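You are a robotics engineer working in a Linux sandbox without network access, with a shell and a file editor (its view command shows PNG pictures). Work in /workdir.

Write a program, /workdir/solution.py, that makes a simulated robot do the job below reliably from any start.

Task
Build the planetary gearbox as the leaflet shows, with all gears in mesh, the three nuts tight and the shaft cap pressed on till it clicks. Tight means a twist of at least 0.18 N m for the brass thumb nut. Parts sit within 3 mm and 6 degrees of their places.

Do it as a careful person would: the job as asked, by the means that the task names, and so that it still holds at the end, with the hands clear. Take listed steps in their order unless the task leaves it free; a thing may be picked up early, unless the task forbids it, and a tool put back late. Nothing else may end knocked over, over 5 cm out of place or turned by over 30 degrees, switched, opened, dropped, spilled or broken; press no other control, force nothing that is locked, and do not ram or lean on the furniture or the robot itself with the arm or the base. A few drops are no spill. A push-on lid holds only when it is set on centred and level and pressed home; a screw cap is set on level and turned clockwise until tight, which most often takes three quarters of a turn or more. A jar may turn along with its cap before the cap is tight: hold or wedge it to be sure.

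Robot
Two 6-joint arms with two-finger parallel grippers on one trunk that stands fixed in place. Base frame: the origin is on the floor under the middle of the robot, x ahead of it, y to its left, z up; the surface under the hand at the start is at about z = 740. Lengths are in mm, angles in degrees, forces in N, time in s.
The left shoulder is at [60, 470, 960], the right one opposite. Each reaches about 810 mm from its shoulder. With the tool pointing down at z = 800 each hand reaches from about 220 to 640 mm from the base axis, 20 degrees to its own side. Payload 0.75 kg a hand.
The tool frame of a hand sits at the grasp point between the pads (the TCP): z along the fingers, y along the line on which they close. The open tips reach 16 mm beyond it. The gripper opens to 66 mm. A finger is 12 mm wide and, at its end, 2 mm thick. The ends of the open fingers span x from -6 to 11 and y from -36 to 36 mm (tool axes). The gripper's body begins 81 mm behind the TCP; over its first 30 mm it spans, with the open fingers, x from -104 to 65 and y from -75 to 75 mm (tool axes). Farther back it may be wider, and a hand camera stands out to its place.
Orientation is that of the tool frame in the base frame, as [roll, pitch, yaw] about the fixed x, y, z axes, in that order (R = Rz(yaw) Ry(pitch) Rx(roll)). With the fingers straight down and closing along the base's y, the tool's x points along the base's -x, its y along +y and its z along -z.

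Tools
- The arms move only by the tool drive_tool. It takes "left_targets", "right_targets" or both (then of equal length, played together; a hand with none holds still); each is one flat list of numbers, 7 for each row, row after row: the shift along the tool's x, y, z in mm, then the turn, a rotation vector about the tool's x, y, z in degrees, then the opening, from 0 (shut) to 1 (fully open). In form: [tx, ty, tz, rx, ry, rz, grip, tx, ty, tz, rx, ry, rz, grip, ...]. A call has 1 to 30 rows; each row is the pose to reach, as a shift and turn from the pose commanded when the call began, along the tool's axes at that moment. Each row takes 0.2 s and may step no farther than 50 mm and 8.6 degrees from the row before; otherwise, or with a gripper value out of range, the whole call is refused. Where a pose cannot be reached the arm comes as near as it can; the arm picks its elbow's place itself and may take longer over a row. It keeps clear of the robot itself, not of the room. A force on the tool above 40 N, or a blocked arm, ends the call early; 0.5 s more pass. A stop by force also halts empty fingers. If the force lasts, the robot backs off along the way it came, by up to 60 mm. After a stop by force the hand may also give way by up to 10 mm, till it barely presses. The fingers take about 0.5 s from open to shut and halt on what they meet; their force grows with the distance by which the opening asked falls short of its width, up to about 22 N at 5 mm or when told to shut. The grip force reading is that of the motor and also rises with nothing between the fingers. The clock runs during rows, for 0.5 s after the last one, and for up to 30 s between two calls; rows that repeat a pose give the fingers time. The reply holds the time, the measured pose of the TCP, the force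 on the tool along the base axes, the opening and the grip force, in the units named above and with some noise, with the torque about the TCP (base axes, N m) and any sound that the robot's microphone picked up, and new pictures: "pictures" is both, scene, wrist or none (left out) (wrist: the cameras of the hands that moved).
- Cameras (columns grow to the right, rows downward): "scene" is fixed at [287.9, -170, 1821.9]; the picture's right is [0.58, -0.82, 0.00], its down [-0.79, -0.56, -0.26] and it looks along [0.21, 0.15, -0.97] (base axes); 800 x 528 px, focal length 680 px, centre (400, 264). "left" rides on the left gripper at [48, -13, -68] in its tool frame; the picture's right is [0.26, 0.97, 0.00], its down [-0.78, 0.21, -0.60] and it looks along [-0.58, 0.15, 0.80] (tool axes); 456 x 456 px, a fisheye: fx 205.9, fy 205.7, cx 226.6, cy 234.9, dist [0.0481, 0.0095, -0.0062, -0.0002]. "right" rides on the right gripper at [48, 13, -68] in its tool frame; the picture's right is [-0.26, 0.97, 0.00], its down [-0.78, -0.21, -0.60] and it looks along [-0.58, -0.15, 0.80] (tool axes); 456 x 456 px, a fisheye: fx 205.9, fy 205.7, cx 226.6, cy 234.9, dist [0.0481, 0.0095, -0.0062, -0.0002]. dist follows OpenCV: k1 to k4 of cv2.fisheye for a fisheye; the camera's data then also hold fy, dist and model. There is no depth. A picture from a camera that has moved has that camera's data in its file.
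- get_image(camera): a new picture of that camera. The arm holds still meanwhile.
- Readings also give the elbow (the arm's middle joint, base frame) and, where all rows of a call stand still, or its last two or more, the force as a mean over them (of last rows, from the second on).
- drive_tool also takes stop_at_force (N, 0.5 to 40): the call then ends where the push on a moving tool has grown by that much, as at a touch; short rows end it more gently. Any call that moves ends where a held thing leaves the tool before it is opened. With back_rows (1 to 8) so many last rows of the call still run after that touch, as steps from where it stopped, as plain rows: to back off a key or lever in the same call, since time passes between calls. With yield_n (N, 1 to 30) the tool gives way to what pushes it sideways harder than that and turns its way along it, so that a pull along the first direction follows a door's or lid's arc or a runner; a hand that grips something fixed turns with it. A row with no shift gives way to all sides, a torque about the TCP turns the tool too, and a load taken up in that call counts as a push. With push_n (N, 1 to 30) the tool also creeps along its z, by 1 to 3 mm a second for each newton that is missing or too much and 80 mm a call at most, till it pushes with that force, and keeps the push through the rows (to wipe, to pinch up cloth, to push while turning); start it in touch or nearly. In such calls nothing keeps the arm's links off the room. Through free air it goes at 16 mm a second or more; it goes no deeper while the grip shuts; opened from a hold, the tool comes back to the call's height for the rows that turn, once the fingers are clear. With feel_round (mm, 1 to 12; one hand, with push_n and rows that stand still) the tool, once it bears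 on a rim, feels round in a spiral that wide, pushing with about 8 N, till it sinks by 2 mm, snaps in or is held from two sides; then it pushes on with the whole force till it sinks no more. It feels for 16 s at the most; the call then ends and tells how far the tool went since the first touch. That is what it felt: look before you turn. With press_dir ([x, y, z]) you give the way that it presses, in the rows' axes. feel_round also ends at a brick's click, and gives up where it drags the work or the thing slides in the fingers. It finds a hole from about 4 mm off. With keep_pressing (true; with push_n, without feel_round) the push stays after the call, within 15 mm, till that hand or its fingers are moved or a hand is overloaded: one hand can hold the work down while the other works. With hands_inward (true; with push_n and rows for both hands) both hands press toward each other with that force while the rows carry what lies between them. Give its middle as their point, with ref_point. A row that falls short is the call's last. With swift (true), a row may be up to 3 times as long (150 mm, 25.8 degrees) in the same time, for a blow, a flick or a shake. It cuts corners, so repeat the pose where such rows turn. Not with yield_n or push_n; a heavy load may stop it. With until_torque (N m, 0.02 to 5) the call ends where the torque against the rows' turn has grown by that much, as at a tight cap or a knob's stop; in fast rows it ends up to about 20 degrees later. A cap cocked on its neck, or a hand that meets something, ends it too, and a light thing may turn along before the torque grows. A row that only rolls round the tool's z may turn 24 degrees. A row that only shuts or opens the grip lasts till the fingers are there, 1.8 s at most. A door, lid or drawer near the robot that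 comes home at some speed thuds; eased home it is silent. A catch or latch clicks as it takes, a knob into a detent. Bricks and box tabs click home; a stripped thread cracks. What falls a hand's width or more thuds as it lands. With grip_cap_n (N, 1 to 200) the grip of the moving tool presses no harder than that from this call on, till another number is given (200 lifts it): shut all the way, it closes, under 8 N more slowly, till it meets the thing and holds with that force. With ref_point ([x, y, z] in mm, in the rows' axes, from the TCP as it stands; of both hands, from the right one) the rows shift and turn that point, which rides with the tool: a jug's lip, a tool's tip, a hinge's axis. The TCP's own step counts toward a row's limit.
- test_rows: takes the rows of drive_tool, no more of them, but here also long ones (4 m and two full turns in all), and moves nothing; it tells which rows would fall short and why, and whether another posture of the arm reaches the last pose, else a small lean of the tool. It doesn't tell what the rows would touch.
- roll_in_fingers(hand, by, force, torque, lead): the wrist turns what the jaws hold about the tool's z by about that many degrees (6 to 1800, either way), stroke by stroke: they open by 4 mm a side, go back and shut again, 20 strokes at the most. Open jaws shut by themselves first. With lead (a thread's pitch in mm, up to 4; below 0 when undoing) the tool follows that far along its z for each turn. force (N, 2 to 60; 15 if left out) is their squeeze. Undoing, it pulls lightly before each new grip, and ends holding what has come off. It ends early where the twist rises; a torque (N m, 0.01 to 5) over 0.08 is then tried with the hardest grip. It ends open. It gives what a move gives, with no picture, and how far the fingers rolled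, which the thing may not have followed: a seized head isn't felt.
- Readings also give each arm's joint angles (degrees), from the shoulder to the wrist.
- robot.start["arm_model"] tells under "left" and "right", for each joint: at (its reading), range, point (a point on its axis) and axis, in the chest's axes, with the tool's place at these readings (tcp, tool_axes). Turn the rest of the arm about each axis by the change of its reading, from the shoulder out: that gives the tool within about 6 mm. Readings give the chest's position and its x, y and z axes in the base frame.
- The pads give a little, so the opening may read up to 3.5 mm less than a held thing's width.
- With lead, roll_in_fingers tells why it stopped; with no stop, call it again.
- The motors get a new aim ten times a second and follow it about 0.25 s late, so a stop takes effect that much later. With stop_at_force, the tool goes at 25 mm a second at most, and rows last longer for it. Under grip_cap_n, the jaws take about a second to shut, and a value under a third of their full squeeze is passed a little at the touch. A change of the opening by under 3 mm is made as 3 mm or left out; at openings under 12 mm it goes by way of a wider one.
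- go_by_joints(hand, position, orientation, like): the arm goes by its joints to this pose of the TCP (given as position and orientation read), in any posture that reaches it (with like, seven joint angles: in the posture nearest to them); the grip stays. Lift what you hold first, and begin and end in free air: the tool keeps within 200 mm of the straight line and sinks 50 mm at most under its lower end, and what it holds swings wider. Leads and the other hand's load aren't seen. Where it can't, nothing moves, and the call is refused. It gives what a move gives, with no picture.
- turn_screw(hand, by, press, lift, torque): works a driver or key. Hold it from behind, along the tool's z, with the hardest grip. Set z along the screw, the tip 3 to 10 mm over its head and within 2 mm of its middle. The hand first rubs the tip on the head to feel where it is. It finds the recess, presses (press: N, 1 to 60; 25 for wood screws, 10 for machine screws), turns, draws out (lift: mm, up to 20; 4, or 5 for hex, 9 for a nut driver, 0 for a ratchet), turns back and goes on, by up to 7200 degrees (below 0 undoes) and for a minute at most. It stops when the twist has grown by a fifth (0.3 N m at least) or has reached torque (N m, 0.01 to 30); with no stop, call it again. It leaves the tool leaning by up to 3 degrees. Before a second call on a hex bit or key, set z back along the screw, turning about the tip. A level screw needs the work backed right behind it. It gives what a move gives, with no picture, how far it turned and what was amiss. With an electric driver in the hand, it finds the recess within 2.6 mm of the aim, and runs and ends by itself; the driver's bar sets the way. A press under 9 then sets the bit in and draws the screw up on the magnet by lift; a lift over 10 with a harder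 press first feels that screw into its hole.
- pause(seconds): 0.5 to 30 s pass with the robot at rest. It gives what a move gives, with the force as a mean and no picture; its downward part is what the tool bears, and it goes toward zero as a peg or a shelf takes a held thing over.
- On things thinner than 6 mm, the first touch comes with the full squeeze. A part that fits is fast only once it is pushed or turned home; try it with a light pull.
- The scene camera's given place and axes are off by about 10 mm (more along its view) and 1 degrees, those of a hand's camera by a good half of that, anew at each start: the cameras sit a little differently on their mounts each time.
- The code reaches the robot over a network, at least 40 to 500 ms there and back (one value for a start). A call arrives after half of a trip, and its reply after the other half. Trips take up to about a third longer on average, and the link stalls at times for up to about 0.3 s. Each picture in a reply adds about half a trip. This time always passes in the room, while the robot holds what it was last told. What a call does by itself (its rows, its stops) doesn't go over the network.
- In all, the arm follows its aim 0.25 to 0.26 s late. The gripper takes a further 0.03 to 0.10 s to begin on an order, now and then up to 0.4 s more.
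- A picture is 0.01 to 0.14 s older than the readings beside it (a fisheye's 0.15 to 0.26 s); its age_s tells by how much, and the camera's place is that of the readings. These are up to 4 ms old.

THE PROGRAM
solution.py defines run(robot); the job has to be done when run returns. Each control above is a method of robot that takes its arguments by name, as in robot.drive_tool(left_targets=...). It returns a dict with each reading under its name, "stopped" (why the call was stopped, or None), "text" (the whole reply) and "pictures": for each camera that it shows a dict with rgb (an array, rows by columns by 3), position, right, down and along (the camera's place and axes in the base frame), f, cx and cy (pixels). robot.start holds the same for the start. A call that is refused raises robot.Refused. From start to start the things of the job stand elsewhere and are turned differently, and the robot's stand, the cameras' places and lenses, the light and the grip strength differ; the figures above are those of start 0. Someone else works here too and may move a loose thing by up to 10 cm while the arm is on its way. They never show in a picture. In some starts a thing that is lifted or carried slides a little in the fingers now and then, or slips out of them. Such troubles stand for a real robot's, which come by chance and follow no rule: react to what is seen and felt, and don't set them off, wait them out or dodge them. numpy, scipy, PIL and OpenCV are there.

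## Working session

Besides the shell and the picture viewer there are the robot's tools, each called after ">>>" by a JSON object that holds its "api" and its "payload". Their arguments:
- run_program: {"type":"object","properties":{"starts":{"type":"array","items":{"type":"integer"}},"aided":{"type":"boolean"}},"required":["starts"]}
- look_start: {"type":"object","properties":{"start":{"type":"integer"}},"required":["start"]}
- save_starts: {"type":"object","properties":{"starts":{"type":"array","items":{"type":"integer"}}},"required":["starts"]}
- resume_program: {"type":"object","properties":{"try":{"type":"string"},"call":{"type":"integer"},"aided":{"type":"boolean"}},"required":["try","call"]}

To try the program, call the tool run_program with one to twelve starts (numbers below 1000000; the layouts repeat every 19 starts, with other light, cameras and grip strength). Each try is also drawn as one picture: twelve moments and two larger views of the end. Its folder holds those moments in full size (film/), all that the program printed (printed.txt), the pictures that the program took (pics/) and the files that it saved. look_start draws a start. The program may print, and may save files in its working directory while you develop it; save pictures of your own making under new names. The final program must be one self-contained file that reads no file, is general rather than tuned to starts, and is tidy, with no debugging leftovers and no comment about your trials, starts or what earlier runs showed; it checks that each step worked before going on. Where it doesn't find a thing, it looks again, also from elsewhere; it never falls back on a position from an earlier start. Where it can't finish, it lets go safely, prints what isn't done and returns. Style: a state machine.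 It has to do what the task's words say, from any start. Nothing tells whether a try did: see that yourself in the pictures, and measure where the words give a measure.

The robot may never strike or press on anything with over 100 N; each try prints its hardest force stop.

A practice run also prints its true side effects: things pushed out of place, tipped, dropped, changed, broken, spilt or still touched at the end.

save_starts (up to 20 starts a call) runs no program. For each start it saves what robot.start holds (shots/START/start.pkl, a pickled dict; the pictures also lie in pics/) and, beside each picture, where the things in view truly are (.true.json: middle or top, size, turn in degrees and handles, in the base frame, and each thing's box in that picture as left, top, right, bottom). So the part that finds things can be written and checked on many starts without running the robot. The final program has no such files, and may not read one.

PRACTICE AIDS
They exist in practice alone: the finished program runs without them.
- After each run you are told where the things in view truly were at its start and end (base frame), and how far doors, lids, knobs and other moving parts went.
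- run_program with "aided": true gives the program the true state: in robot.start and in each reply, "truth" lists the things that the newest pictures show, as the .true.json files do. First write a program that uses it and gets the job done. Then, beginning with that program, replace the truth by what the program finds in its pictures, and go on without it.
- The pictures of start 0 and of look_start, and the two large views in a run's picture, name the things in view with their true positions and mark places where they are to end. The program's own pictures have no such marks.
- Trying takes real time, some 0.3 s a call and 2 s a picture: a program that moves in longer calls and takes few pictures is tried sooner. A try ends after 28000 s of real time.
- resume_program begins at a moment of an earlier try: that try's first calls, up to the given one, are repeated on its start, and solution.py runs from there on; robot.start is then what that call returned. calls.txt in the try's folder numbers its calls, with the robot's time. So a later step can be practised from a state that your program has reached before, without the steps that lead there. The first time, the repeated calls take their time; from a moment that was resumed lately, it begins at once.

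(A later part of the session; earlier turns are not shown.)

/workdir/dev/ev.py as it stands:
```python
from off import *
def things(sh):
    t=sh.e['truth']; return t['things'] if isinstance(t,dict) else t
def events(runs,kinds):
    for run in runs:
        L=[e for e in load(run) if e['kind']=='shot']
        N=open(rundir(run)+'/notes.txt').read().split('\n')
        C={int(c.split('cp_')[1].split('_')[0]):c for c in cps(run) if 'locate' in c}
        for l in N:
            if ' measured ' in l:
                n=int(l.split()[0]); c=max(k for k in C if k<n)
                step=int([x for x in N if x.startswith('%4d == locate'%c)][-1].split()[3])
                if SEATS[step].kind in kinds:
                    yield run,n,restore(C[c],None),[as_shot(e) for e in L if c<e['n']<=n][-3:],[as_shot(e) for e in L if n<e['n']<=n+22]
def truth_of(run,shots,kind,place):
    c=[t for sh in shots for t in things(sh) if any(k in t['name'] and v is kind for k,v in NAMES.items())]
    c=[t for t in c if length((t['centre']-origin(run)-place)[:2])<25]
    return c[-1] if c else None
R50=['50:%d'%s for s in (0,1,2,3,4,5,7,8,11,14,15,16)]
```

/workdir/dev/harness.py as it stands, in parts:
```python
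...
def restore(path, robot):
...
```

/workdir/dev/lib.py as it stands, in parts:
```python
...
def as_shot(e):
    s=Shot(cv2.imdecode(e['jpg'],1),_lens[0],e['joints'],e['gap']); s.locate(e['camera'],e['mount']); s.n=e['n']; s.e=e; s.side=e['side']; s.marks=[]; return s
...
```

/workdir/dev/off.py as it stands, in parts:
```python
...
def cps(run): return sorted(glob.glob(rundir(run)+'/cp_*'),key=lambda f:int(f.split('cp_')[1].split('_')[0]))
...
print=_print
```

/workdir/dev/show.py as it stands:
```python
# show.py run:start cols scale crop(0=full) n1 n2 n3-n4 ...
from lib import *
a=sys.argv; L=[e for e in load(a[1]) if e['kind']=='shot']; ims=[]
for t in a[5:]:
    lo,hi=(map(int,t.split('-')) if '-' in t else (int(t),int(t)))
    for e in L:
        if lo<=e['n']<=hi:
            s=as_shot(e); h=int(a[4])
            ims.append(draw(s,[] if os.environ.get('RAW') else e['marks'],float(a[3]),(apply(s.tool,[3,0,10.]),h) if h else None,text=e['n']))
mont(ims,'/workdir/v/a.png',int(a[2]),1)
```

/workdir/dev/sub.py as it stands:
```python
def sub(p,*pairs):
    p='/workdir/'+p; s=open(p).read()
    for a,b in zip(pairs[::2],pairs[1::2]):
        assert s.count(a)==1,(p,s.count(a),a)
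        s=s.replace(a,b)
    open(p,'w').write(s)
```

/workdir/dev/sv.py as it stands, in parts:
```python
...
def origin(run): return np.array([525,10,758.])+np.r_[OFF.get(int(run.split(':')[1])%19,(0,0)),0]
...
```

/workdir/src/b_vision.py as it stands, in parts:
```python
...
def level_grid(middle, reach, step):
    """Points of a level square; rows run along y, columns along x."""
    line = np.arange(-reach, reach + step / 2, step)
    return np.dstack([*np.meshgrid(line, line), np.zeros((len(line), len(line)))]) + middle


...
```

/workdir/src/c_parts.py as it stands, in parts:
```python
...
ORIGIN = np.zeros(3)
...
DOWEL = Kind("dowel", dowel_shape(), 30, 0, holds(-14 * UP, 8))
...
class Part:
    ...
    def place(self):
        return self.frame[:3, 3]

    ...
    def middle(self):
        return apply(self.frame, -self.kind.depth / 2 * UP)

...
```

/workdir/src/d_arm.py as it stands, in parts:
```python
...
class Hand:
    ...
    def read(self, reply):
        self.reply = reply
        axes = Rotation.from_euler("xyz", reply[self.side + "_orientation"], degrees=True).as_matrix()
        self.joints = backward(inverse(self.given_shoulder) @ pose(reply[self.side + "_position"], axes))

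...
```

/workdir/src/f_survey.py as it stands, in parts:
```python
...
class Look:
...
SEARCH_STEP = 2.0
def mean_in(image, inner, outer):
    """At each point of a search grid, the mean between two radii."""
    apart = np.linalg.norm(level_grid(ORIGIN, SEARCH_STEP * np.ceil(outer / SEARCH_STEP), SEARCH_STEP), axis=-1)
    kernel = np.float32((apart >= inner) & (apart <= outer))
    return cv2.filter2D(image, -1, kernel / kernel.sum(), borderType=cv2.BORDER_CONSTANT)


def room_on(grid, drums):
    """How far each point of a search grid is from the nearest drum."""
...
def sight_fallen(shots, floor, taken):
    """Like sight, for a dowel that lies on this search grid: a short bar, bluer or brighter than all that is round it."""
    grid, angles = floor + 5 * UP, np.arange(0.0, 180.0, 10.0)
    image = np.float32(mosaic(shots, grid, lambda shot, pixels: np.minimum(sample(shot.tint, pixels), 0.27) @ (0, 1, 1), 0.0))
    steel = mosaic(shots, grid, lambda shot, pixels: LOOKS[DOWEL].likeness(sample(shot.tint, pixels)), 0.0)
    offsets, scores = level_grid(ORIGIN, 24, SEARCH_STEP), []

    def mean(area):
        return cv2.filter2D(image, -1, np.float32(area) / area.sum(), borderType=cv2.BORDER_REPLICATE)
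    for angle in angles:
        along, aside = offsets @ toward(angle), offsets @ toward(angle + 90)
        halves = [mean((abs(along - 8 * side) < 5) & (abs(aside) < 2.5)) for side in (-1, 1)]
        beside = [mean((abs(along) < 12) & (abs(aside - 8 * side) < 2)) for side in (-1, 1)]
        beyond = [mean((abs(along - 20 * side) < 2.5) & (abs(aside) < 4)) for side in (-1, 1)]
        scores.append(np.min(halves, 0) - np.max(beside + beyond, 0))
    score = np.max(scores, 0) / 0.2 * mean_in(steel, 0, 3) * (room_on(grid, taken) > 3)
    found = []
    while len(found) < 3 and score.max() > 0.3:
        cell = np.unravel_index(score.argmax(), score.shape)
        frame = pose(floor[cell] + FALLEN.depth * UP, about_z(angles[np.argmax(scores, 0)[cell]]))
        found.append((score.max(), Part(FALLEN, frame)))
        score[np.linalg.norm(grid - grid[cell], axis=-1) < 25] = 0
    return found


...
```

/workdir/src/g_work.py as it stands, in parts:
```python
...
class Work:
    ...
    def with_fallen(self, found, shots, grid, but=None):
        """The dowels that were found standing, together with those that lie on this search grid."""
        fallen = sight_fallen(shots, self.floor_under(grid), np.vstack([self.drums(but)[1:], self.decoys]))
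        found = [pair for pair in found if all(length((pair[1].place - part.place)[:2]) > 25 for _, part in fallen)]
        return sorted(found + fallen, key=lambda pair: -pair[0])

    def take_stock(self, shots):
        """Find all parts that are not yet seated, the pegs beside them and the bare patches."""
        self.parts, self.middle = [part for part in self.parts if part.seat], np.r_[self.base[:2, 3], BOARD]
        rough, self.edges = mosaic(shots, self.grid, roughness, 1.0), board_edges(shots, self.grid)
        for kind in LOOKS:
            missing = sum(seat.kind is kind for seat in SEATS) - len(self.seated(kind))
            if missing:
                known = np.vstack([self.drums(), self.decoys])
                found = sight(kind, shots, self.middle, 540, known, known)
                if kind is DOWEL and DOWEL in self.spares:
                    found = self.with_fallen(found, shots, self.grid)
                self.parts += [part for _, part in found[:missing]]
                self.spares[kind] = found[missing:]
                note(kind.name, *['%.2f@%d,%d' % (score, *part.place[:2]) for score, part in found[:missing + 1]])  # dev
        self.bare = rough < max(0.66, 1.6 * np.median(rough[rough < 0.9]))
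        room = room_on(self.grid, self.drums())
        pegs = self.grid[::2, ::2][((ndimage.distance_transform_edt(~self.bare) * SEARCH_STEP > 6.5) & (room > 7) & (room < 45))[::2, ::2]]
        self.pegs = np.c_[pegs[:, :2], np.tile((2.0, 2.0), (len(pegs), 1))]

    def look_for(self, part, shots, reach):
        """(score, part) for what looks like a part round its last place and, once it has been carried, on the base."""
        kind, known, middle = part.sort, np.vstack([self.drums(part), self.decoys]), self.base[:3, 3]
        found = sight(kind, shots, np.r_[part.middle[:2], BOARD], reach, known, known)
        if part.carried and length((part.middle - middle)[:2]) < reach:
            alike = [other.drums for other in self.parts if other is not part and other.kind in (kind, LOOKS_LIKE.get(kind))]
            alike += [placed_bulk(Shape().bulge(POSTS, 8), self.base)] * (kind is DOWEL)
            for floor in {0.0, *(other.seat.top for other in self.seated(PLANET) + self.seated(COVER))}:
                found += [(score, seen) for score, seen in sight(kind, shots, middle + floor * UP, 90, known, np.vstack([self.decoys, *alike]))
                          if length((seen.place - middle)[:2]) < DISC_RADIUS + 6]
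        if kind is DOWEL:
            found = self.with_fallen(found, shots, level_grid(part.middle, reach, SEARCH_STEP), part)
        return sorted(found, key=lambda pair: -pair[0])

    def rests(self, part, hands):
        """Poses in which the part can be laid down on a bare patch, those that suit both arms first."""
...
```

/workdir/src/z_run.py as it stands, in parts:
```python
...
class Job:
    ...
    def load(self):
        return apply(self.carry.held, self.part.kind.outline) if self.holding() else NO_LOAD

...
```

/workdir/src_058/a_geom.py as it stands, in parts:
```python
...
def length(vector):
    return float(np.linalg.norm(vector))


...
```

View /workdir/v/a.png

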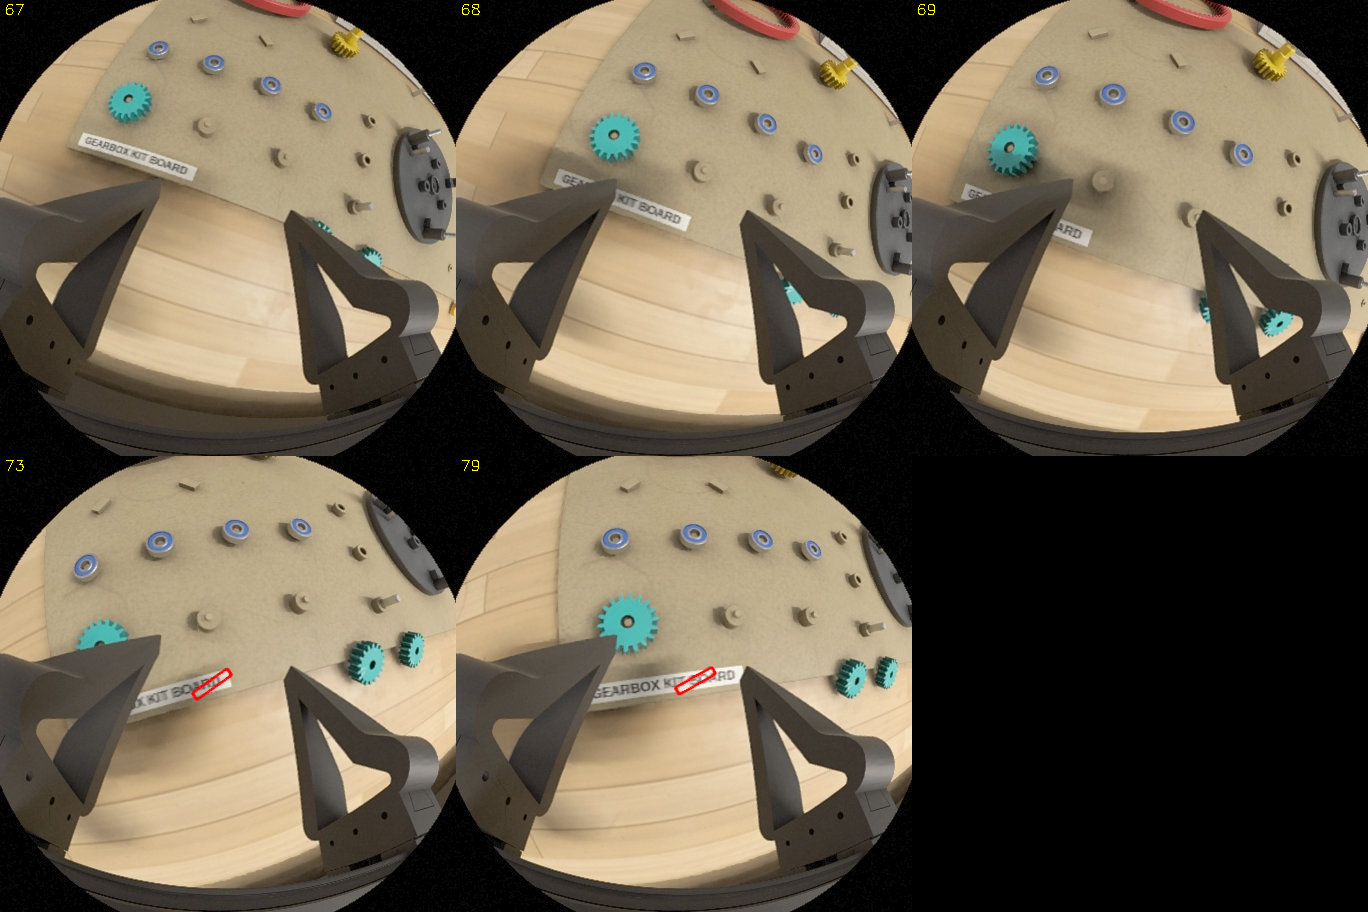

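```bash
cd /workdir && cat > /tmp/e1.py <<'EOF'
exec(open('dev/sub.py').read())
sub('src/f_survey.py',
"""    offsets, scores = level_grid(ORIGIN, 24, SEARCH_STEP), []
""","""    offsets, scores = level_grid(ORIGIN, 24, SEARCH_STEP), []
    around = cv2.dilate(mean_in(image, 0, 3), np.uint8(abs(np.linalg.norm(offsets, axis=-1) - 22) < 1.5))
""",
"""        beyond = [mean((abs(along - 20 * side) < 2.5) & (abs(aside) < 4)) for side in (-1, 1)]
        scores.append(np.min(halves, 0) - np.max(beside + beyond, 0))
""","""        scores.append(np.min(halves, 0) - np.max([*beside, around], 0))
""")
sub('src/g_work.py',
"""        return sorted(found, key=lambda pair: -pair[0])

    def rests""","""        return self.likeliest([(score * np.clip(1.6 - length((seen.place - part.middle)[:2]) / 170, 0.3, 1), seen) for score, seen in found])

    def rests""",
"""        return sorted(found + fallen, key=lambda pair: -pair[0])
""","""        return found + fallen

    def likeliest(self, found):
        \"\"\"The sightings in the order of their scores, without those that are well beyond the ends of the board.\"\"\"
        low, high = self.edges[:, 1].min() - 95, self.edges[:, 1].max() + 95
        return sorted((pair for pair in found if low < pair[1].place[1] < high), key=lambda pair: -pair[0])
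""",
"""                if kind is DOWEL and DOWEL in self.spares:
                    found = self.with_fallen(found, shots, self.grid)
""","""                found = self.likeliest(self.with_fallen(found, shots, self.grid) if kind is DOWEL and DOWEL in self.spares else found)
""")
EOF
python3 /tmp/e1.py
cat > dev/fd6.py <<'EOF'
from ev import *
import re
for st in (114,115,118,119,120,125,128):
    run='60:%d'%st
    try: L=load(run)
    except Exception as e: continue
    S={e['n']:e for e in L if e['kind']=='shot'}
    for f in cps(run):
        n,state=f.split('cp_')[1][:-4].split('_',1); n=int(n)
        if state not in('search','locate'): continue
        job=restore(f,None)
        if job.part is None or not job.part.carried: continue
        ns=sorted(k for k in S if k>n)[:3]
        if len(ns)<3: continue
        sh=[as_shot(S[k]) for k in ns]
        T=[t for s in sh for t in things(s) if 'dowel' in t['name']]
        fd=job.work.look_for(job.part,sh,220 if state=='search' else 130)
        def d(p): return min([length((np.array(t['centre'])-origin(run)-p)[:2]) for t in T],default=99)
        print(st,n,state,job.part.middle[:2].round(),*['%.2f%s@%d,%d(%d)'%(s,p.kind.name[0],*p.place[:2],d(p.place)) for s,p in fd[:3]])
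EOF
cd dev && timeout 500 python3 fd6.py; ls ../runs | grep 060
```

```text
114 61 search [26. 78.] 0.45d@49,111(19) 0.35d@43,97(3) 0.25d@-72,24(118)
114 65 locate [44. 98.] 0.39d@-60,42(100) 0.34f@41,95(1) 0.32d@-56,56(86)
114 86 locate [-189.  -51.] 0.54f@-188,-50(0) 0.16d@-246,-80(65) 0.12d@-260,-84(79)
114 91 search [-189.  -51.] 0.42f@-188,-48(1) 0.18d@-68,8(134) 0.11d@-54,6(135)
114 97 locate [-189.  -49.] 0.46f@-188,-50(0) 0.17d@-244,-80(63)
114 150 search [-41. 146.] 0.34d@-72,162(4) 0.30d@-108,302(139) 0.24d@-72,28(111)
114 153 locate [-75. 166.] 0.55d@-116,290(130) 0.36d@-82,162(9) 0.26d@-76,174(7)
114 177 locate [-80. -90.] 0.86f@-79,-88(0) 0.41d@-74,24(112) 0.41d@59,-55(60)
115 60 search [ 15. 118.] 0.66f@6,133(0) 0.30d@-78,30(111) 0.25d@-64,34(109)
115 64 locate [  7. 134.] 0.74f@6,133(0) 0.19d@-41,145(7) 0.18d@-99,143(5)
115 80 locate [  6. 136.] 0.73f@5,133(1) 0.21d@-32,143(6) 0.17d@-88,135(8)
115 97 locate [  6. 136.] 0.67f@7,133(0) 0.23d@-32,143(5) 0.16d@-90,145(7)
115 100 search [  6. 136.] 0.62f@5,135(1) 0.28d@-74,26(115) 0.23d@-72,40(102)
115 103 locate [  6. 136.] 0.62f@5,133(1) 0.20d@-90,145(7) 0.20d@-32,143(5)
115 117 locate [  6. 135.] 0.73f@12,129(1) 0.26d@-31,143(4) 0.21d@-87,143(6)
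115 141 locate [ 12. 130.] 0.60f@11,129(2) 0.27d@-88,143(6) 0.25d@-32,143(4)
115 162 locate [ 12. 130.] 0.77f@13,129(0) 0.26d@-30,139(4) 0.22d@-88,135(5)
115 182 locate [ 14. 131.] 0.70f@12,130(1) 0.27d@-31,136(4) 0.24d@-87,136(5)
115 185 search [ 13. 131.] 0.59f@13,130(1) 0.32d@-30,140(3) 0.26d@-88,136(4)
115 260 search [-46.  69.] 0.34d@-39,71(0) 0.24d@50,59(61) 0.22d@9,137(8)
115 264 locate [-108.  285.] 0.51d@-124,313(229) 0.36d@-124,337(249) 0.32d@-124,355(264)
115 267 locate [-126.  315.] 0.56d@-138,397(307) 0.46d@-132,321(240) 0.43d@-134,383(293)
115 271 search [-126.  315.] 0.50d@-114,403(301) 0.27d@-128,399(304) 0.24d@-128,383(290)
115 275 locate [-126.  363.] 0.43d@-130,351(264) 0.39d@-130,405(310) 0.37d@-130,365(276)
115 278 search [-126.  363.] 0.29d@-116,415(313) 0.27d@-132,411(317) 0.22d@-116,369(272)
118 60 search [29. 61.] 0.43f@18,24(2) 0.29d@-72,24(91) 0.23d@42,-76(105)
118 63 locate [21. 29.] 0.50f@18,24(2) 0.44d@-70,22(89) 0.36d@-97,-25(127)
118 66 search [20. 26.] 0.32f@18,26(1) 0.27d@42,-76(105) 0.23d@44,-79(109)
118 69 locate [18. 26.] 0.49f@18,26(1) 0.40d@-70,22(89) 0.37d@-97,-25(128)
118 72 search [20. 26.] 0.44f@18,26(0) 0.25d@-20,-64(99) 0.25d@42,-76(105)
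118 152 search [-83. 126.] 0.73f@-60,118(0) 0.37d@9,34(11) 0.31d@-116,298(187)
118 155 locate [-61. 118.] 0.74f@-60,118(0) 0.15d@-80,44(77) 0.12d@-72,56(64)
119 64 search [ 28. 104.] 0.53d@34,99(0) 0.34d@-76,24(117) 0.22d@-31,135(6)
119 67 locate [ 34. 100.] 0.57d@32,99(1) 0.33d@-60,34(108) 0.27d@-54,46(95)
119 115 search [-26.  57.] 0.41d@-21,59(1) 0.24d@-67,-22(94) 0.23d@-59,-40(103)
119 119 locate [-22.  60.] 0.48d@-75,25(63) 0.47d@-23,59(1) 0.39d@-69,37(52)
120 66 search [-100.  133.] 0.43d@-93,140(1) 0.31d@-117,298(160) 0.23d@-41,144(6)
120 71 locate [-118.  299.] 0.51d@-127,316(179) 0.39d@-127,330(193) 0.38d@-127,344(207)
120 74 locate [-130.  317.] 0.56d@-141,398(262) 0.42d@-133,324(188) 0.37d@-135,378(242)
120 78 search [-130.  317.] 0.34d@-115,406(267) 0.31d@-95,142(2) 0.29d@-131,412(275)
120 82 locate [-96. 143.] 0.52d@-95,138(1) 0.46d@-123,272(135) 0.28d@14,136(7)
120 131 search [ 1. 93.] 0.42f@7,111(1) 0.32d@-74,25(113) 0.26d@-66,37(103)
120 134 locate [  7. 111.] 0.68f@5,113(1) 0.38d@49,45(47) 0.36d@-40,77(57)
125 57 search [139.  61.] 0.44d@144,54(1) 0.28d@60,-44(129) 0.20d@70,-34(114)
125 60 locate [145.  55.] 0.54d@144,54(1) 0.19d@192,14(62) 0.18d@192,28(54)
125 111 search [-30.  89.] 0.33d@-26,95(1) 0.29d@-69,28(79) 0.24d@48,60(61)
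125 116 locate [-112.  293.] 0.52d@-136,395(258) 0.51d@-130,315(178) 0.45d@-132,329(192)
125 120 locate [-128.  321.] 0.56d@-138,399(262) 0.45d@-138,357(221) 0.44d@-138,383(247)
125 123 search [-128.  321.] 0.30d@-116,405(266) 0.28d@-134,397(260) 0.24d@-118,351(212)
125 127 locate [-128.  361.] 0.57d@-138,413(276) 0.43d@-132,351(214) 0.33d@-134,375(238)
125 130 search [-128.  361.] 0.32d@-118,417(278) 0.29d@-136,411(274) 0.24d@-118,403(264)
128 62 search [12. 68.] 0.31d@14,64(2) 0.26d@-76,24(100) 0.21d@-34,24(64)
128 65 locate [-112.  284.] 0.53d@-130,312(175) 0.52d@-136,392(255) 0.46d@-134,326(190)
128 69 locate [-130.  316.] 0.47d@-132,318(182) 0.44d@-136,374(237) 0.42d@-134,388(251)
128 73 search [-130.  316.] 0.29d@-136,394(257) 0.27d@-118,406(267) 0.24d@-136,372(235)
128 76 locate [-128.  360.] 0.42d@-134,348(211) 0.34d@-132,362(225) 0.33f@-130,408(270)
128 79 search [-128.  360.] 0.30d@-120,418(279) 0.28d@-138,412(275) 0.26d@-124,368(230)
128 151 search [-84. 131.] 0.52d@-79,126(1) 0.46d@14,64(1) 0.30d@-115,298(176)
128 154 locate [-80. 127.] 0.50d@-79,126(1) 0.17d@-29,248(132) 0.14d@-33,194(82)
060_start114
060_start115
060_start118
060_start119
060_start120
060_start121
060_start125
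060_start128
```

```bash
cd /workdir && cat > /tmp/e1.py <<'EOF'
exec(open('dev/sub.py').read())
sub('src/f_survey.py',
"cv2.dilate(mean_in(image, 0, 3), np.uint8(abs(np.linalg.norm(offsets, axis=-1) - 22) < 1.5))","cv2.dilate(mean_in(image, 0, 6), np.uint8(abs(np.linalg.norm(offsets, axis=-1) - 23) < 1.5))")
EOF
python3 /tmp/e1.py; cd dev;  sed -i 's/for st in (114,115,118,119,120,125,128)/for st in map(int,sys.argv[1:])/' fd6.py; timeout 500 python3 fd6.py 114 128 121; python3 show.py 60:114 3 1.0 0 151-156
```

```text
114 61 search [26. 78.] 0.45d@49,111(19) 0.35d@43,97(3) 0.25d@-72,24(118)
114 65 locate [44. 98.] 0.45f@41,97(3) 0.39d@-60,42(100) 0.32d@-56,56(86)
114 86 locate [-189.  -51.] 0.54f@-188,-50(0) 0.16d@-246,-80(65) 0.12d@-260,-84(79)
114 91 search [-189.  -51.] 0.43f@-188,-48(1) 0.18d@-68,8(134) 0.11d@-54,6(135)
114 97 locate [-189.  -49.] 0.47f@-188,-50(0) 0.17d@-244,-80(63)
114 150 search [-41. 146.] 0.34d@-72,162(4) 0.30d@-108,302(139) 0.24d@-72,28(111)
114 153 locate [-75. 166.] 0.55d@-116,290(130) 0.36d@-82,162(9) 0.26d@-76,174(7)
114 177 locate [-80. -90.] 0.85f@-79,-88(0) 0.41d@-74,24(112) 0.41d@59,-55(60)
128 62 search [12. 68.] 0.31d@14,64(2) 0.26d@-76,24(100) 0.21d@-34,24(64)
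128 65 locate [-112.  284.] 0.53d@-130,312(175) 0.52d@-136,392(255) 0.46d@-134,326(190)
128 69 locate [-130.  316.] 0.47d@-132,318(182) 0.42d@-134,388(251) 0.32d@-134,332(196)
128 73 search [-130.  316.] 0.29d@-136,394(257) 0.27d@-118,406(267) 0.24d@-136,372(235)
128 76 locate [-128.  360.] 0.42d@-134,348(211) 0.34d@-132,362(225) 0.32f@-130,412(274)
128 79 search [-128.  360.] 0.30d@-120,418(279) 0.28d@-138,412(275) 0.26d@-124,368(230)
128 151 search [-84. 131.] 0.52d@-79,126(1) 0.46d@14,64(1) 0.30d@-115,298(176)
128 154 locate [-80. 127.] 0.50d@-79,126(1) 0.17d@-29,248(132) 0.14d@-33,194(82)
121 60 search [27. 38.] 0.39d@34,40(1) 0.28d@-74,24(109) 0.24d@-48,-46(118)
121 64 locate [34. 40.] 0.44d@-64,22(99) 0.32d@-58,34(92) 0.30d@34,38(1)
121 130 search [-29. 111.] 0.54d@-24,108(1) 0.28d@55,52(55) 0.26d@-70,24(94)
121 133 locate [-25. 107.] 0.51d@-26,108(1) 0.48d@55,48(52) 0.37d@-74,-31(114)
```

View /workdir/v/a.png

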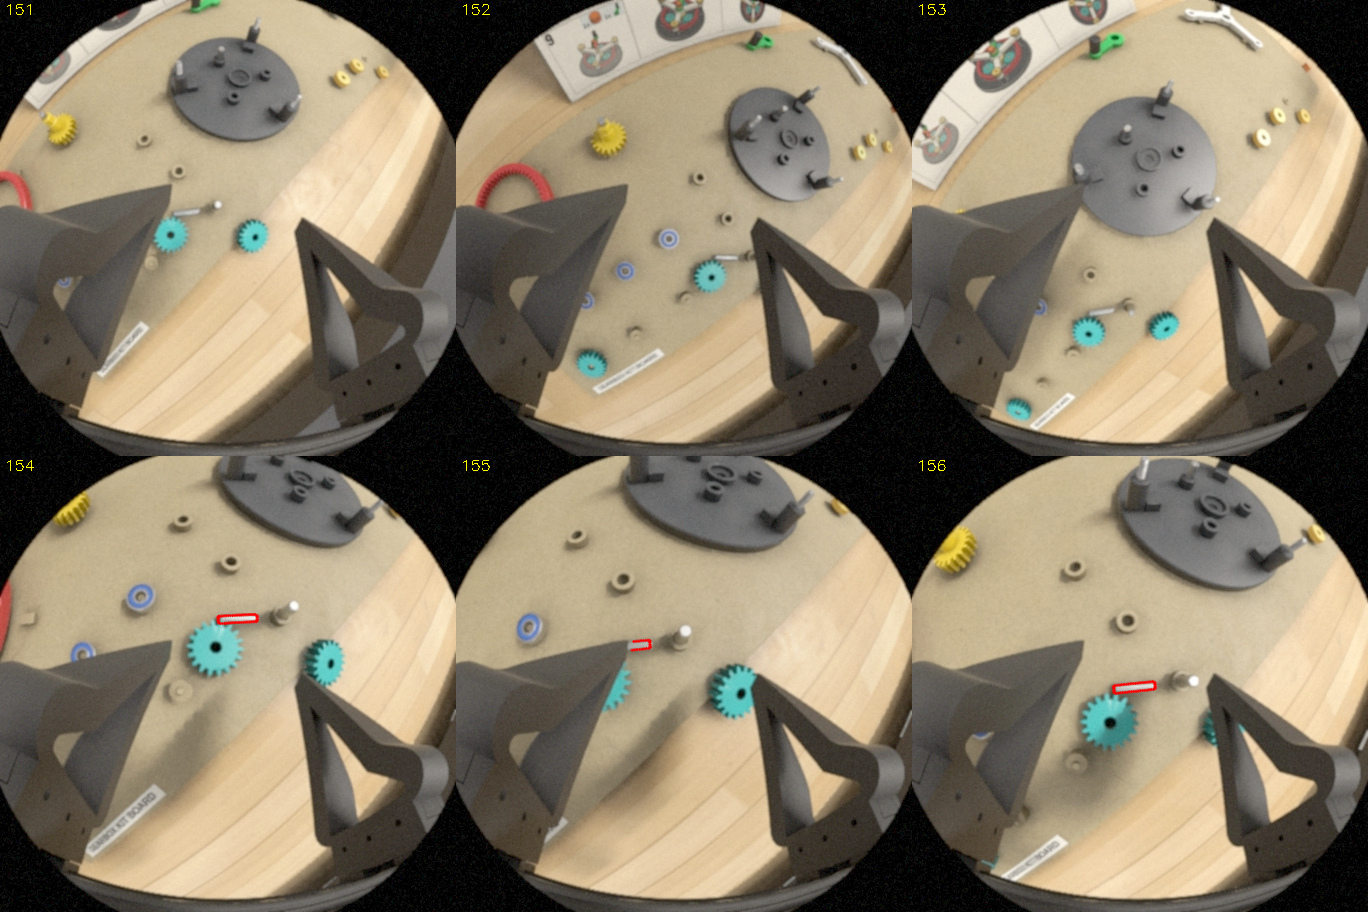

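```bash
cd /workdir && cat > /tmp/e1.py <<'EOF'
exec(open('dev/sub.py').read())
sub('src/f_survey.py',
"""    offsets, scores = level_grid(ORIGIN, 24, SEARCH_STEP), []
    around = cv2.dilate(mean_in(image, 0, 6), np""","""    offsets, room, scores = level_grid(ORIGIN, 24, SEARCH_STEP), room_on(grid, taken), []
    around = cv2.dilate(mean_in(np.where(room > 5, image, np.minimum(image, 0)), 0, 4), np""",
"(room_on(grid, taken) > 3)","(room > 3)")
EOF
python3 /tmp/e1.py; cd dev;  timeout 500 python3 fd6.py 114 128 118
```

```text
114 61 search [26. 78.] 0.45d@49,111(19) 0.35d@43,97(3) 0.25d@-72,24(118)
114 65 locate [44. 98.] 0.39d@-60,42(100) 0.32d@-56,56(86) 0.32f@41,95(1)
114 86 locate [-189.  -51.] 0.52f@-188,-50(0) 0.16d@-246,-80(65) 0.12d@-260,-84(79)
114 91 search [-189.  -51.] 0.42f@-188,-48(1) 0.18d@-68,8(134) 0.11d@-54,6(135)
114 97 locate [-189.  -49.] 0.45f@-188,-50(0) 0.17d@-244,-80(63)
114 150 search [-41. 146.] 0.65f@-74,166(0) 0.30d@-108,302(139) 0.24d@-72,28(111)
114 153 locate [-75. 166.] 0.93f@-76,166(2) 0.55d@-116,290(130) 0.22d@-100,144(7)
114 177 locate [-80. -90.] 0.86f@-79,-88(0) 0.41d@-74,24(112) 0.41d@59,-55(60)
128 62 search [12. 68.] 0.31d@14,64(2) 0.26d@-76,24(100) 0.21d@-34,24(64)
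128 65 locate [-112.  284.] 0.53d@-130,312(175) 0.52d@-136,392(255) 0.46d@-134,326(190)
128 69 locate [-130.  316.] 0.47d@-132,318(182) 0.44d@-136,374(237) 0.42d@-134,388(251)
128 73 search [-130.  316.] 0.29d@-136,394(257) 0.27d@-118,406(267) 0.24d@-136,372(235)
128 76 locate [-128.  360.] 0.38f@-130,352(215) 0.33f@-130,410(272) 0.13d@-44,236(108)
128 79 search [-128.  360.] 0.40f@-128,330(193) 0.30d@-120,418(279) 0.28d@-138,412(275)
128 151 search [-84. 131.] 0.52d@-79,126(1) 0.46d@14,64(1) 0.30d@-115,298(176)
128 154 locate [-80. 127.] 0.50d@-79,126(1) 0.17d@-29,248(132) 0.14d@-33,194(82)
118 60 search [29. 61.] 0.46f@18,24(2) 0.29d@-72,24(91) 0.23d@42,-76(105)
118 63 locate [21. 29.] 0.52f@18,24(2) 0.44d@-70,22(89) 0.36d@-97,-25(127)
118 66 search [20. 26.] 0.32f@18,26(1) 0.27d@42,-76(105) 0.23d@44,-79(109)
118 69 locate [18. 26.] 0.51f@18,26(1) 0.40d@-70,22(89) 0.37d@-97,-25(128)
118 72 search [20. 26.] 0.45f@18,26(0) 0.25d@-20,-64(99) 0.25d@42,-76(105)
118 152 search [-83. 126.] 0.72f@-60,118(0) 0.37d@9,34(11) 0.31d@-116,298(187)
118 155 locate [-61. 118.] 0.73f@-60,118(0) 0.15d@-80,44(77) 0.12d@-72,56(64)
```

```bash
cd /workdir && cat dev/x56.py dev/harness.py build.py && cat src/h_skills.py && cat src/e_plan.py
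```

```text
MAX_SETBACKS = 6


# ---------------- development harness ----------------
import gzip, pickle, os, time, traceback
np.set_printoptions(precision=2, suppress=True, linewidth=200)
LOG = []
NOTES = []


def note(*a):
    NOTES.append('%4d ' % Spy.calls + ' '.join(str(np.round(x, 2)) if isinstance(x, (float, np.ndarray, np.floating)) else str(x) for x in a))


class Spy:
    calls = 0
    truth = None

    def __init__(self, robot):
        self.robot = robot
        self.start = robot.start
        self.Refused = robot.Refused
        Spy.truth = robot.start.get('truth')

    def __getattr__(self, name):
        if name.startswith('__'):
        def call(**k):
            r = getattr(self.robot, name)(**k)
            Spy.calls += 1
            if r.get('truth'):
                Spy.truth = r['truth']
            LOG.append(dict(kind='call', n=Spy.calls, name=name, k=k, r={a: b for a, b in r.items() if a != 'pictures'}))
            return r
        return call


_shot = Hand.shot


def settle_entry(e):
    e['marks'] = [apply(m[1], edges_in_view(e['shot'], *m)[:, :3]).astype(np.float32) if isinstance(m, tuple) else m for m in e['marks']]
    del e['shot']


def _logged(self, reply=None):
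    s = _shot(self, reply)
    s.n = Spy.calls
    LOG.append(dict(kind='shot', n=Spy.calls, side=self.side, jpg=cv2.imencode('.jpg', s.rgb.astype(np.uint8), [cv2.IMWRITE_JPEG_QUALITY, 97, cv2.IMWRITE_JPEG_SAMPLING_FACTOR, cv2.IMWRITE_JPEG_SAMPLING_FACTOR_444])[1], joints=s.joints, gap=s.gap,
                    camera=s.camera, mount=s.mount, truth=Spy.truth, marks=[], shot=s))
    s.marks = LOG[-1]['marks']
    for e in [e for e in LOG if 'shot' in e][:-24]:
        settle_entry(e)
    return s


Hand.shot = _logged


def checkpoint(name, state):
    hands = [h for h in (state.values() if isinstance(state, dict) else vars(state).values()) if isinstance(h, Hand)]
    for h in (state.get('hands', []) if isinstance(state, dict) else getattr(state, 'hands', [])):
        hands.append(h)

    class P(pickle.Pickler):
        def persistent_id(self, o):
            if isinstance(o, Spy):
                return 'robot'
            if isinstance(o, Lens):
                return 'lens'
            if isinstance(o, Seat):
                return 'seat %d' % SEATS.index(o)
            if isinstance(o, Kind):
                return 'class ' + [k for k, v in globals().items() if v is o][0]
            if isinstance(o, type) and o.__name__ in globals() and globals()[o.__name__] is o and o.__module__ == __name__:
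                return 'class ' + o.__name__
    with gzip.open(f'cp_{name}.pkl', 'wb', 1) as f:
        P(f).dump((Spy.calls, state))


def restore(path, robot):
    lens = Lens(pickle.load(open('/workdir/shots/0/start.pkl', 'rb'))['pictures']['left'])

    class U(pickle.Unpickler):
        def persistent_load(self, i):
            return robot if i == 'robot' else lens if i == 'lens' else SEATS[int(i[5:])] if i.startswith('seat') else globals()[i[6:]]
    Spy.calls, state = U((gzip.open if open(path, 'rb').read(2) == b'\x1f\x8b' else open)(path, 'rb')).load()
    return state


def truths(name):
    th = Spy.truth['things'] if isinstance(Spy.truth, dict) else Spy.truth
    return [t for t in th if name in t['name']]


STOP_AT = 99
MAX_SETBACKS = 99
_print = print


def print(*a):
    note('PRINT', *a)


class Enough(Exception):
    pass


def dev_hook(job, state):
    name = state.__name__
    if name in ('choose', 'tighten', 'press_cap', 'search', 'finish', 'survey', 'hover', 'check', 'locate'):
        checkpoint(f'{Spy.calls}_{name}', job)
        flush()
    if name == 'choose' and job.step >= STOP_AT or job.setbacks > MAX_SETBACKS:
        checkpoint(f'{Spy.calls}_end_{name}', job)
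        raise Enough()


def flush():
    open('notes.txt', 'w').write('\n'.join(NOTES) + '\n')


def main(robot):
    job = Job(robot)
    job.run(job.calibrate)


def run(robot):
    t0 = time.time()
    try:
        main(Spy(robot))
    except Enough:
        pass
    except Exception:
        NOTES.append(traceback.format_exc())
        _print(traceback.format_exc()[-600:])
    for e in LOG:
        if 'shot' in e:
            settle_entry(e)
    pickle.dump(LOG, open('log.pkl', 'wb'))
    open('notes.txt', 'w').write('\n'.join(NOTES) + '\n')
    _print([l for l in NOTES if '==' in l][-1:], sum('!!' in l for l in NOTES), 'setbacks', 'calls', Spy.calls, 'real', round(time.time() - t0), 'cpu', round(time.process_time()))
import sys,glob,re
# build.py            -> final solution.py (dev lines stripped)
# build.py dev [f...] -> with the logging harness and the given scripts (main(robot) overrides the state machine)
src=''.join(open(f).read() for f in sorted(glob.glob('/workdir/src/[a-z]_*.py')))
if len(sys.argv)>1:
    src+=open('/workdir/dev/harness.py').read()+''.join('\n'+open(f).read() for f in sys.argv[2:])
else: src=re.sub(r'.*# dev\n','',src)
compile(src,'solution.py','exec'); open('/workdir/solution.py','w').write(src); print(len(src.split('\n')),'lines')


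# --------------------------------------------------------------------------------------
# Handwork: feeling a part into its seat, and running a nut down
# --------------------------------------------------------------------------------------
NUT_SEATED, NUT_TORQUE, THREAD_PITCH, RUN_UP = 57.4, 0.18, 1.0, 4.0


def feel_in(hand, foot, mouth, bottom, seat):
    """Ease the foot of a held part down through the mouth to the bottom, stirring it where it sticks.

    Return how far above the bottom the foot stays.
    """
    owed, stalls, waits, lowest = -hand.idle, 0, 5, np.inf
    log = []  # dev
    for _ in range(60):
        here = apply(hand.tool, foot)
        rise = here[2] - bottom[2]
        miss = (bottom + (mouth - bottom) * np.clip((rise - seat.rim + 8) / 5, 0, 1) - here)[:2]
        if rise < lowest - 1:
            lowest, stalls = rise, 0
        near, astray = rise < seat.rim + 1.2, length(miss) > 0.5
        log.append('%.1f(%.1f %.1f)' % (rise, *miss))  # dev
        if rise <= seat.free or owed > 14 or stalls >= (2 if rise < seat.free + 1.5 else 7):
            break
        if rise > seat.rim + 2.8:
            down = float(np.clip((rise - seat.rim - 2) / 2, 1.3, 4))
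            hand.glide(foot, np.r_[0.5 * miss, -down])
        elif rise > seat.rim + 0.3 and astray and waits:
            down, waits = 0.0, waits - 1
            hand.glide(foot, np.r_[0.5 * miss, 0], 0.6 * (-1) ** waits)
        elif owed < 2.8 or not near:
            down = 1.6 if rise > seat.rim - 2 else float(np.clip(rise - seat.free + 0.4, 1.3, 2.6))
            hand.glide(foot, np.r_[0.5 * astray * miss, -down])
        else:
            down, stalls = 0.8 * bool(stalls), stalls + 1
            hand.jiggle(foot, np.r_[0.8 * miss, -down if down else 1.0], min(0.8 + 0.35 * stalls, 2.5), seat.roll, 100.0 * stalls)
            log.append('J')  # dev
        sunk = here[2] - apply(hand.tool, foot)[2]
        owed = still_owed(owed, down, sunk)
        if not near and rise - sunk < seat.rim + 1.2:
            owed = min(owed, 1.0)
    if owed > 7.5:
        hand.relax()
    note('  lowered to %.1f owed %.1f:' % (rise, owed), *log[3:])  # dev
    return apply(hand.tool, foot)[2] - bottom[2]


def touch(hand, tool, drums):
    """Bring the shut fingers down on what lies at the corner of this pose."""
    hand.opening = 3.0
    hand.travel(raised(tool, 30), drums)
    hand.move(raised(tool, 12), pace=12)
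    above = hand.settle(CORNER, apply(tool, CORNER) + 2 * UP, 6.0)
    note('  touched', above, hand.lift)  # dev
    if abs(above) > 5:
        raise Trouble("the fingers do not rest where they should")


class Strokes:
    """Swings of a hand about a nut. The arm's errors at both ends of the swing are learned and made up for.

    The fingers shut only after a short run-up, since the joints jerk as their friction changes sides.
    """

    def __init__(self, hand, top, lean, first, last):
        self.hand, self.lean, self.first, self.last = hand, lean, first - RUN_UP, last
        self.top = self.seen = top
        self.lead_first, self.lead_last, self.turns = np.zeros(3), np.zeros(3), 0

    @property
    def start(self):
        return nut_tool(self.seen, self.first, self.lean)

    def tools(self, count=5, drift=ORIGIN):
        return [nut_tool(self.top + lead, azimuth, self.lean) for lead, azimuth in
                zip(np.linspace(self.lead_first, self.lead_last + drift, count), np.linspace(self.first, self.last, count))]

    def error(self, azimuth):
        return apply(self.hand.tool, CORNER) - apply(nut_tool(self.top, azimuth, self.lean), CORNER)

    def swing_back(self, opening, gain, look=False):
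        """Open and swing to the start, about the place where the nut was last seen."""
        self.top = self.seen
        tools = self.tools()
        behind = nut_tool(self.top + self.lead_first, self.first + RUN_UP, self.lean)
        shot = self.hand.sweep([*tools[:0:-1], behind, tools[0]], opening, look)
        self.lead_first = self.lead_first - gain * self.error(self.first)
        return shot

    def rehearse(self):
        """Swing with open fingers till both ends are met well; return whether they are."""
        self.top = self.seen
        for count in range(7):
            self.hand.sweep(self.tools(), STROKE_GAP + 2)
            at_end = self.error(self.last)
            self.lead_last = self.lead_last - 0.7 * at_end
            self.swing_back(STROKE_GAP + 2, 0.7)
            miss = max(length(self.error(self.first)), length(at_end))
            note('  dry', self.error(self.first), at_end, self.lead_first, self.lead_last)  # dev
            if count and miss < 1.6:
                break
        return miss < 3.5

    def turn(self, slow, look):
        """Grip, turn, open and swing back. Return the twist at the end of the turn and, with look, a picture.

        In a slow turn the pads slip round a seated nut. Each ends a little elsewhere, since their hold depends on it.
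        """
        at_start = self.error(self.first)  # dev
        self.turns += 1
        self.hand.sweep(self.tools(29, toward(137.0 * self.turns)) if slow else self.tools(), 0.0)
        twist, gap = self.hand.twist, self.hand.gap
        note('  stroke', at_start.round(1), self.error(self.last).round(1), gap, twist, self.hand.partner.lift, self.lead_first.round(1), self.lead_last.round(1))  # dev
        shot = self.swing_back(STROKE_GAP - 3, 0.3, look)
        if gap < 20:
            raise Trouble("the fingers missed the nut")
        return twist, shot


class Twists:
    """What the strokes on one nut have felt. The twist of quick ones, on a nut that runs freely, is the joints' friction."""
    LEAST, MOST = 8, 20

    def __init__(self):
        self.quick, self.slow, self.lately = [], [], collections.deque(maxlen=3)

    def add(self, twist, slow):
        (self.slow if slow else self.quick).append(twist)
        self.lately.append(twist)

    def beyond_friction(self, twists):
        return np.array(twists) - np.median(self.quick or 0.0)

    @property
    def stalled(self):
        return len(self.quick) > 5 and self.beyond_friction(self.lately).mean() > (0.04 if len(self.slow) > 3 else 0.07)

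    @property
    def tight(self):
        return (self.beyond_friction(self.quick + self.slow) >= NUT_TORQUE).sum() >= 2

    @property
    def enough(self):
        return len(self.slow) >= (self.LEAST if self.tight else self.MOST)


# --------------------------------------------------------------------------------------
# Choosing hands, holds and places
# --------------------------------------------------------------------------------------
TAKING_ROOM, LEAVING_ROOM = 14.0, 7.0
RELAY_COST, NO_WAY_COST = 5.0, 40.0
FIRST_TURN, STROKE_GAP = 36.0, 42.0


class Carry:
    """A way to carry a part: the hand, its hold, where the part is to go, and whether that is only a place on the way."""

    def __init__(self, hand, hold, goal, cost):
        self.hand, self.hold, self.goal, self.cost = hand, hold, goal, cost
        self.held = self.taken = inverse(hold.tool)
        self.relay, self.source = False, None

    def stand_up(self, part):
        """From now on count the fallen dowel in the fingers as a standing one, with its top toward the wrist."""
        top = DOWEL_TOPS[self.hold.azimuth]
        part.kind, part.frame = DOWEL, part.frame @ top
        self.held = self.taken = self.held @ top
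        self.hold = Hold(-12 * UP, 0.0, 90 + self.hold.lean, self.hold.width)


def turned_goals(frame, period):
    """All poses in which a part that looks the same after this turn fills the frame."""
    return np.array([spun(frame, angle) for angle in np.arange(0.0, 359.0, period or 4.0)])


def posture(hand, tools):
    """What these poses cost: the arm's strain, an unhandy lean, a camera below the fingers, a slanting grip."""
    lean = np.degrees(np.arccos(np.clip(-tools[..., 2, 2], -1, 1)))
    return (hand.strain(tools) + ((lean - 36) / 17) ** 2 + (2.5 * np.maximum(0.25 - tools[..., 2, 0], 0)) ** 2
            + (tools[..., 2, 1] / 0.17) ** 2)


def crowding(tool, gap, drums, floor=TABLE):
    """What it costs that the gripper comes this near to the drums and the floor."""
    fingers, body = (apply(tool, points) for points in gripper_points(round(gap)))
    room = min(fingers[:, 2].min() - floor + 5, body[:, 2].min() - min(BOARD, floor + 4) - 2, clearance(fingers, drums),
               clearance(fingers + 10 * UP, drums) - 3, clearance(body, drums) - 4)
    return 8.0 / room if room > 1.0 else 16.0 - 8.0 * room if room > -1.5 else np.inf


def ways_to_take(hand, part, drums, to_seat=False):
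    """(cost, hold) for the different ways in which this hand can take a part, the best first."""
    kind, kept = part.kind, {}
    floor = min(BOARD, apply(part.frame, kind.outline)[:, 2].min())
    drums, tools = np.vstack([drums, part.drums]), part.frame @ kind.tools
    costs = posture(hand, tools) + [hold.cost for hold in kind.holds] + sum(10 * (tools[:, :3, 1] @ line) ** 8 for line in part.failed_grips)
    costs[[to_seat and hold.wobble > NO_WAY_COST for hold in kind.holds]] = np.inf
    sides = np.sign(hand.joints_for(tools)[:, 5])
    for index in np.argsort(costs)[:(costs < NO_WAY_COST).sum()]:
        hold = kind.holds[index]
        group = sides[index], hold.lean, hold.width, round(hold.azimuth % kind.period if kind.period else 0)
        least = kept.get(group, (np.inf,))[0]
        if costs[index] + 0.6 < least:
            cost = costs[index] + crowding(tools[index], hold.width + TAKING_ROOM, drums, floor)
            if cost < least:
                kept[group] = cost, hold
    return sorted(kept.values(), key=lambda way: way[0])


def way_to_leave(hand, tool, width, goals, drums, side, twist=0.0, limit=NO_WAY_COST):
    """The cost and the goal at which a part is best let go, given the tool's pose in the part's frame.

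    With twist, the hand must be able to turn the part on by that much.
    """
    ends = [goals @ pose(axes=about_z(angle)) @ tool for angle in {0.0, -twist}]
    sides = [np.sign(hand.joints_for(tools)[:, 5]) for tools in ends]
    costs = np.mean([posture(hand, tools) for tools in ends], 0) + 2.5 * (sides[0] != side)
    costs[sides[0] != sides[-1]] = np.inf
    best = limit, None
    for index in np.argsort(costs):
        if costs[index] + 0.3 >= best[0]:
            break
        cost = costs[index] + max(crowding(tools[index], width + LEAVING_ROOM, drums) for tools in ends)
        if cost < best[0]:
            best = cost, goals[index]
    return best


def best_carry(takings, part, goals, drums, twist=0.0, limit=NO_WAY_COST, seating=True):
    """The best way to bring a part to one of the goals, or None. takings holds each hand's ways to take it."""
    best = None
    for hand, ways in takings.items():
        for cost, hold in ways:
            cost += hold.wobble if seating else 0.0
            if cost >= limit:
                continue
            side = np.sign(hand.joints_for(part.frame @ hold.tool)[5])
            rest, goal = way_to_leave(hand, hold.tool, hold.width, goals, drums, side, twist, limit - cost)
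            if goal is not None:
                best, limit = Carry(hand, hold, goal, cost + rest), cost + rest
    return best


def resting_poses(part, spot):
    """Poses in which a part can be laid down at a spot, each with all the poses that look like it."""
    kind = part.kind
    upright = [pose(spot + kind.depth * UP, about_z(angle)) for angle in np.arange(0.0, max(kind.period, 1), 30.0)]
    poses = [turned_goals(frame, kind.period if kind.period > 60 else 0) for frame in upright]
    if lean_of(part.frame) > 55:
        poses += [[pose(spot + kind.radius * UP, about_z(angle) @ part.frame[:3, :3]) @ pose(kind.depth / 2 * UP)]
                  for angle in np.arange(0.0, 360.0, 30.0)]
    return [np.array(frames) for frames in poses]


def plan_carry(hands, part, goals, drums, twist, rests):
    """The best way to bring a part to a goal, or to a resting pose from which the rest of the way is easier."""
    takings = {hand: ways_to_take(hand, part, drums) for hand in hands}
    best = best_carry(takings, part, goals, drums, twist)
    least = min([ways[0][0] for ways in takings.values() if ways], default=np.inf) + RELAY_COST + 3
    for frames in rests:
        limit = best.cost if best else 2 * NO_WAY_COST
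        if limit < least:
            break
        first = best_carry(takings, part, frames, drums, limit=min(NO_WAY_COST, limit - RELAY_COST - 2), seating=False)
        if first:
            resting = Part(part.kind, frames[0])
            second = best_carry({hand: ways_to_take(hand, resting, drums, True) for hand in hands}, resting, goals, drums, twist)
            first.cost += RELAY_COST + (second.cost if second else NO_WAY_COST + length(resting.place) / 20)
            if first.cost < limit:
                best, first.relay = first, True
    return best


def nut_tool(top, azimuth, lean):
    return pose(top) @ Hold(-6.5 * UP, azimuth, lean, 0.0).tool


def plan_strokes(hand, top, drums):
    """(cost, lean, first azimuth, last azimuth) of the best clockwise swing of this hand about a nut."""
    best = np.inf, None, None, None
    azimuths = hand.bearing_to(top) + np.arange(110.0, -111.0, -2.0)
    for lean in LEANS:
        tools = np.array([nut_tool(top, azimuth, lean) for azimuth in azimuths])
        costs = posture(hand, tools)
        for index in np.flatnonzero(np.isfinite(costs)):
            costs[index] += crowding(tools[index], STROKE_GAP + 4, drums)
        costs[np.flatnonzero(abs(np.diff(hand.joints_for(tools)[:, 5])) > 90)] = np.inf
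        for count in (24, 20, 16, 12):
            worst = np.lib.stride_tricks.sliding_window_view(costs, count).max(1) + 200 / count
            if worst.min() < best[0]:
                best = worst.min(), lean, azimuths[worst.argmin()], azimuths[worst.argmin() + count - 1]
    return best


def gripper_hull(tool, gap):
    fingers, body = gripper_points(round(gap))
    return apply(tool, np.vstack([fingers[::5], body, body - 35 * UP, body * (0.5, 0.5, 1) - 80 * UP]))


def plan_touch(hand, spots, drums, others=NO_LOAD):
    """(cost, tool) for pressing with shut fingers on the handiest of these spots, away from the other gripper's points."""
    tools = np.array([pose(spot - axes @ CORNER, axes) for spot in spots for swing in (-55, -35, -18, 18, 35, 55) for lean in LEANS[:-1]
                      for axes in [tool_axes(hand.bearing_to(spot) + swing, lean)]])
    costs, best = hand.strain(tools) + ((1 + tools[:, 2, 2]) / 0.2) ** 2, (np.inf, None)
    for index in np.argsort(costs):
        if costs[index] + 0.3 >= best[0]:
            break
        apart = cdist(gripper_hull(tools[index], 3), others).min(initial=200.0)
        cost = costs[index] + crowding(tools[index], 3, drums) + (60 / (apart - 22) if apart > 24 else np.inf)
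        if cost < best[0]:
            best = cost, tools[index]
    return best
```

```bash
cd /workdir && echo "MAX_SETBACKS = 11" > dev/x61.py && python3 build.py dev dev/x61.py && cp -r src src_061
```

```text
2566 lines
```

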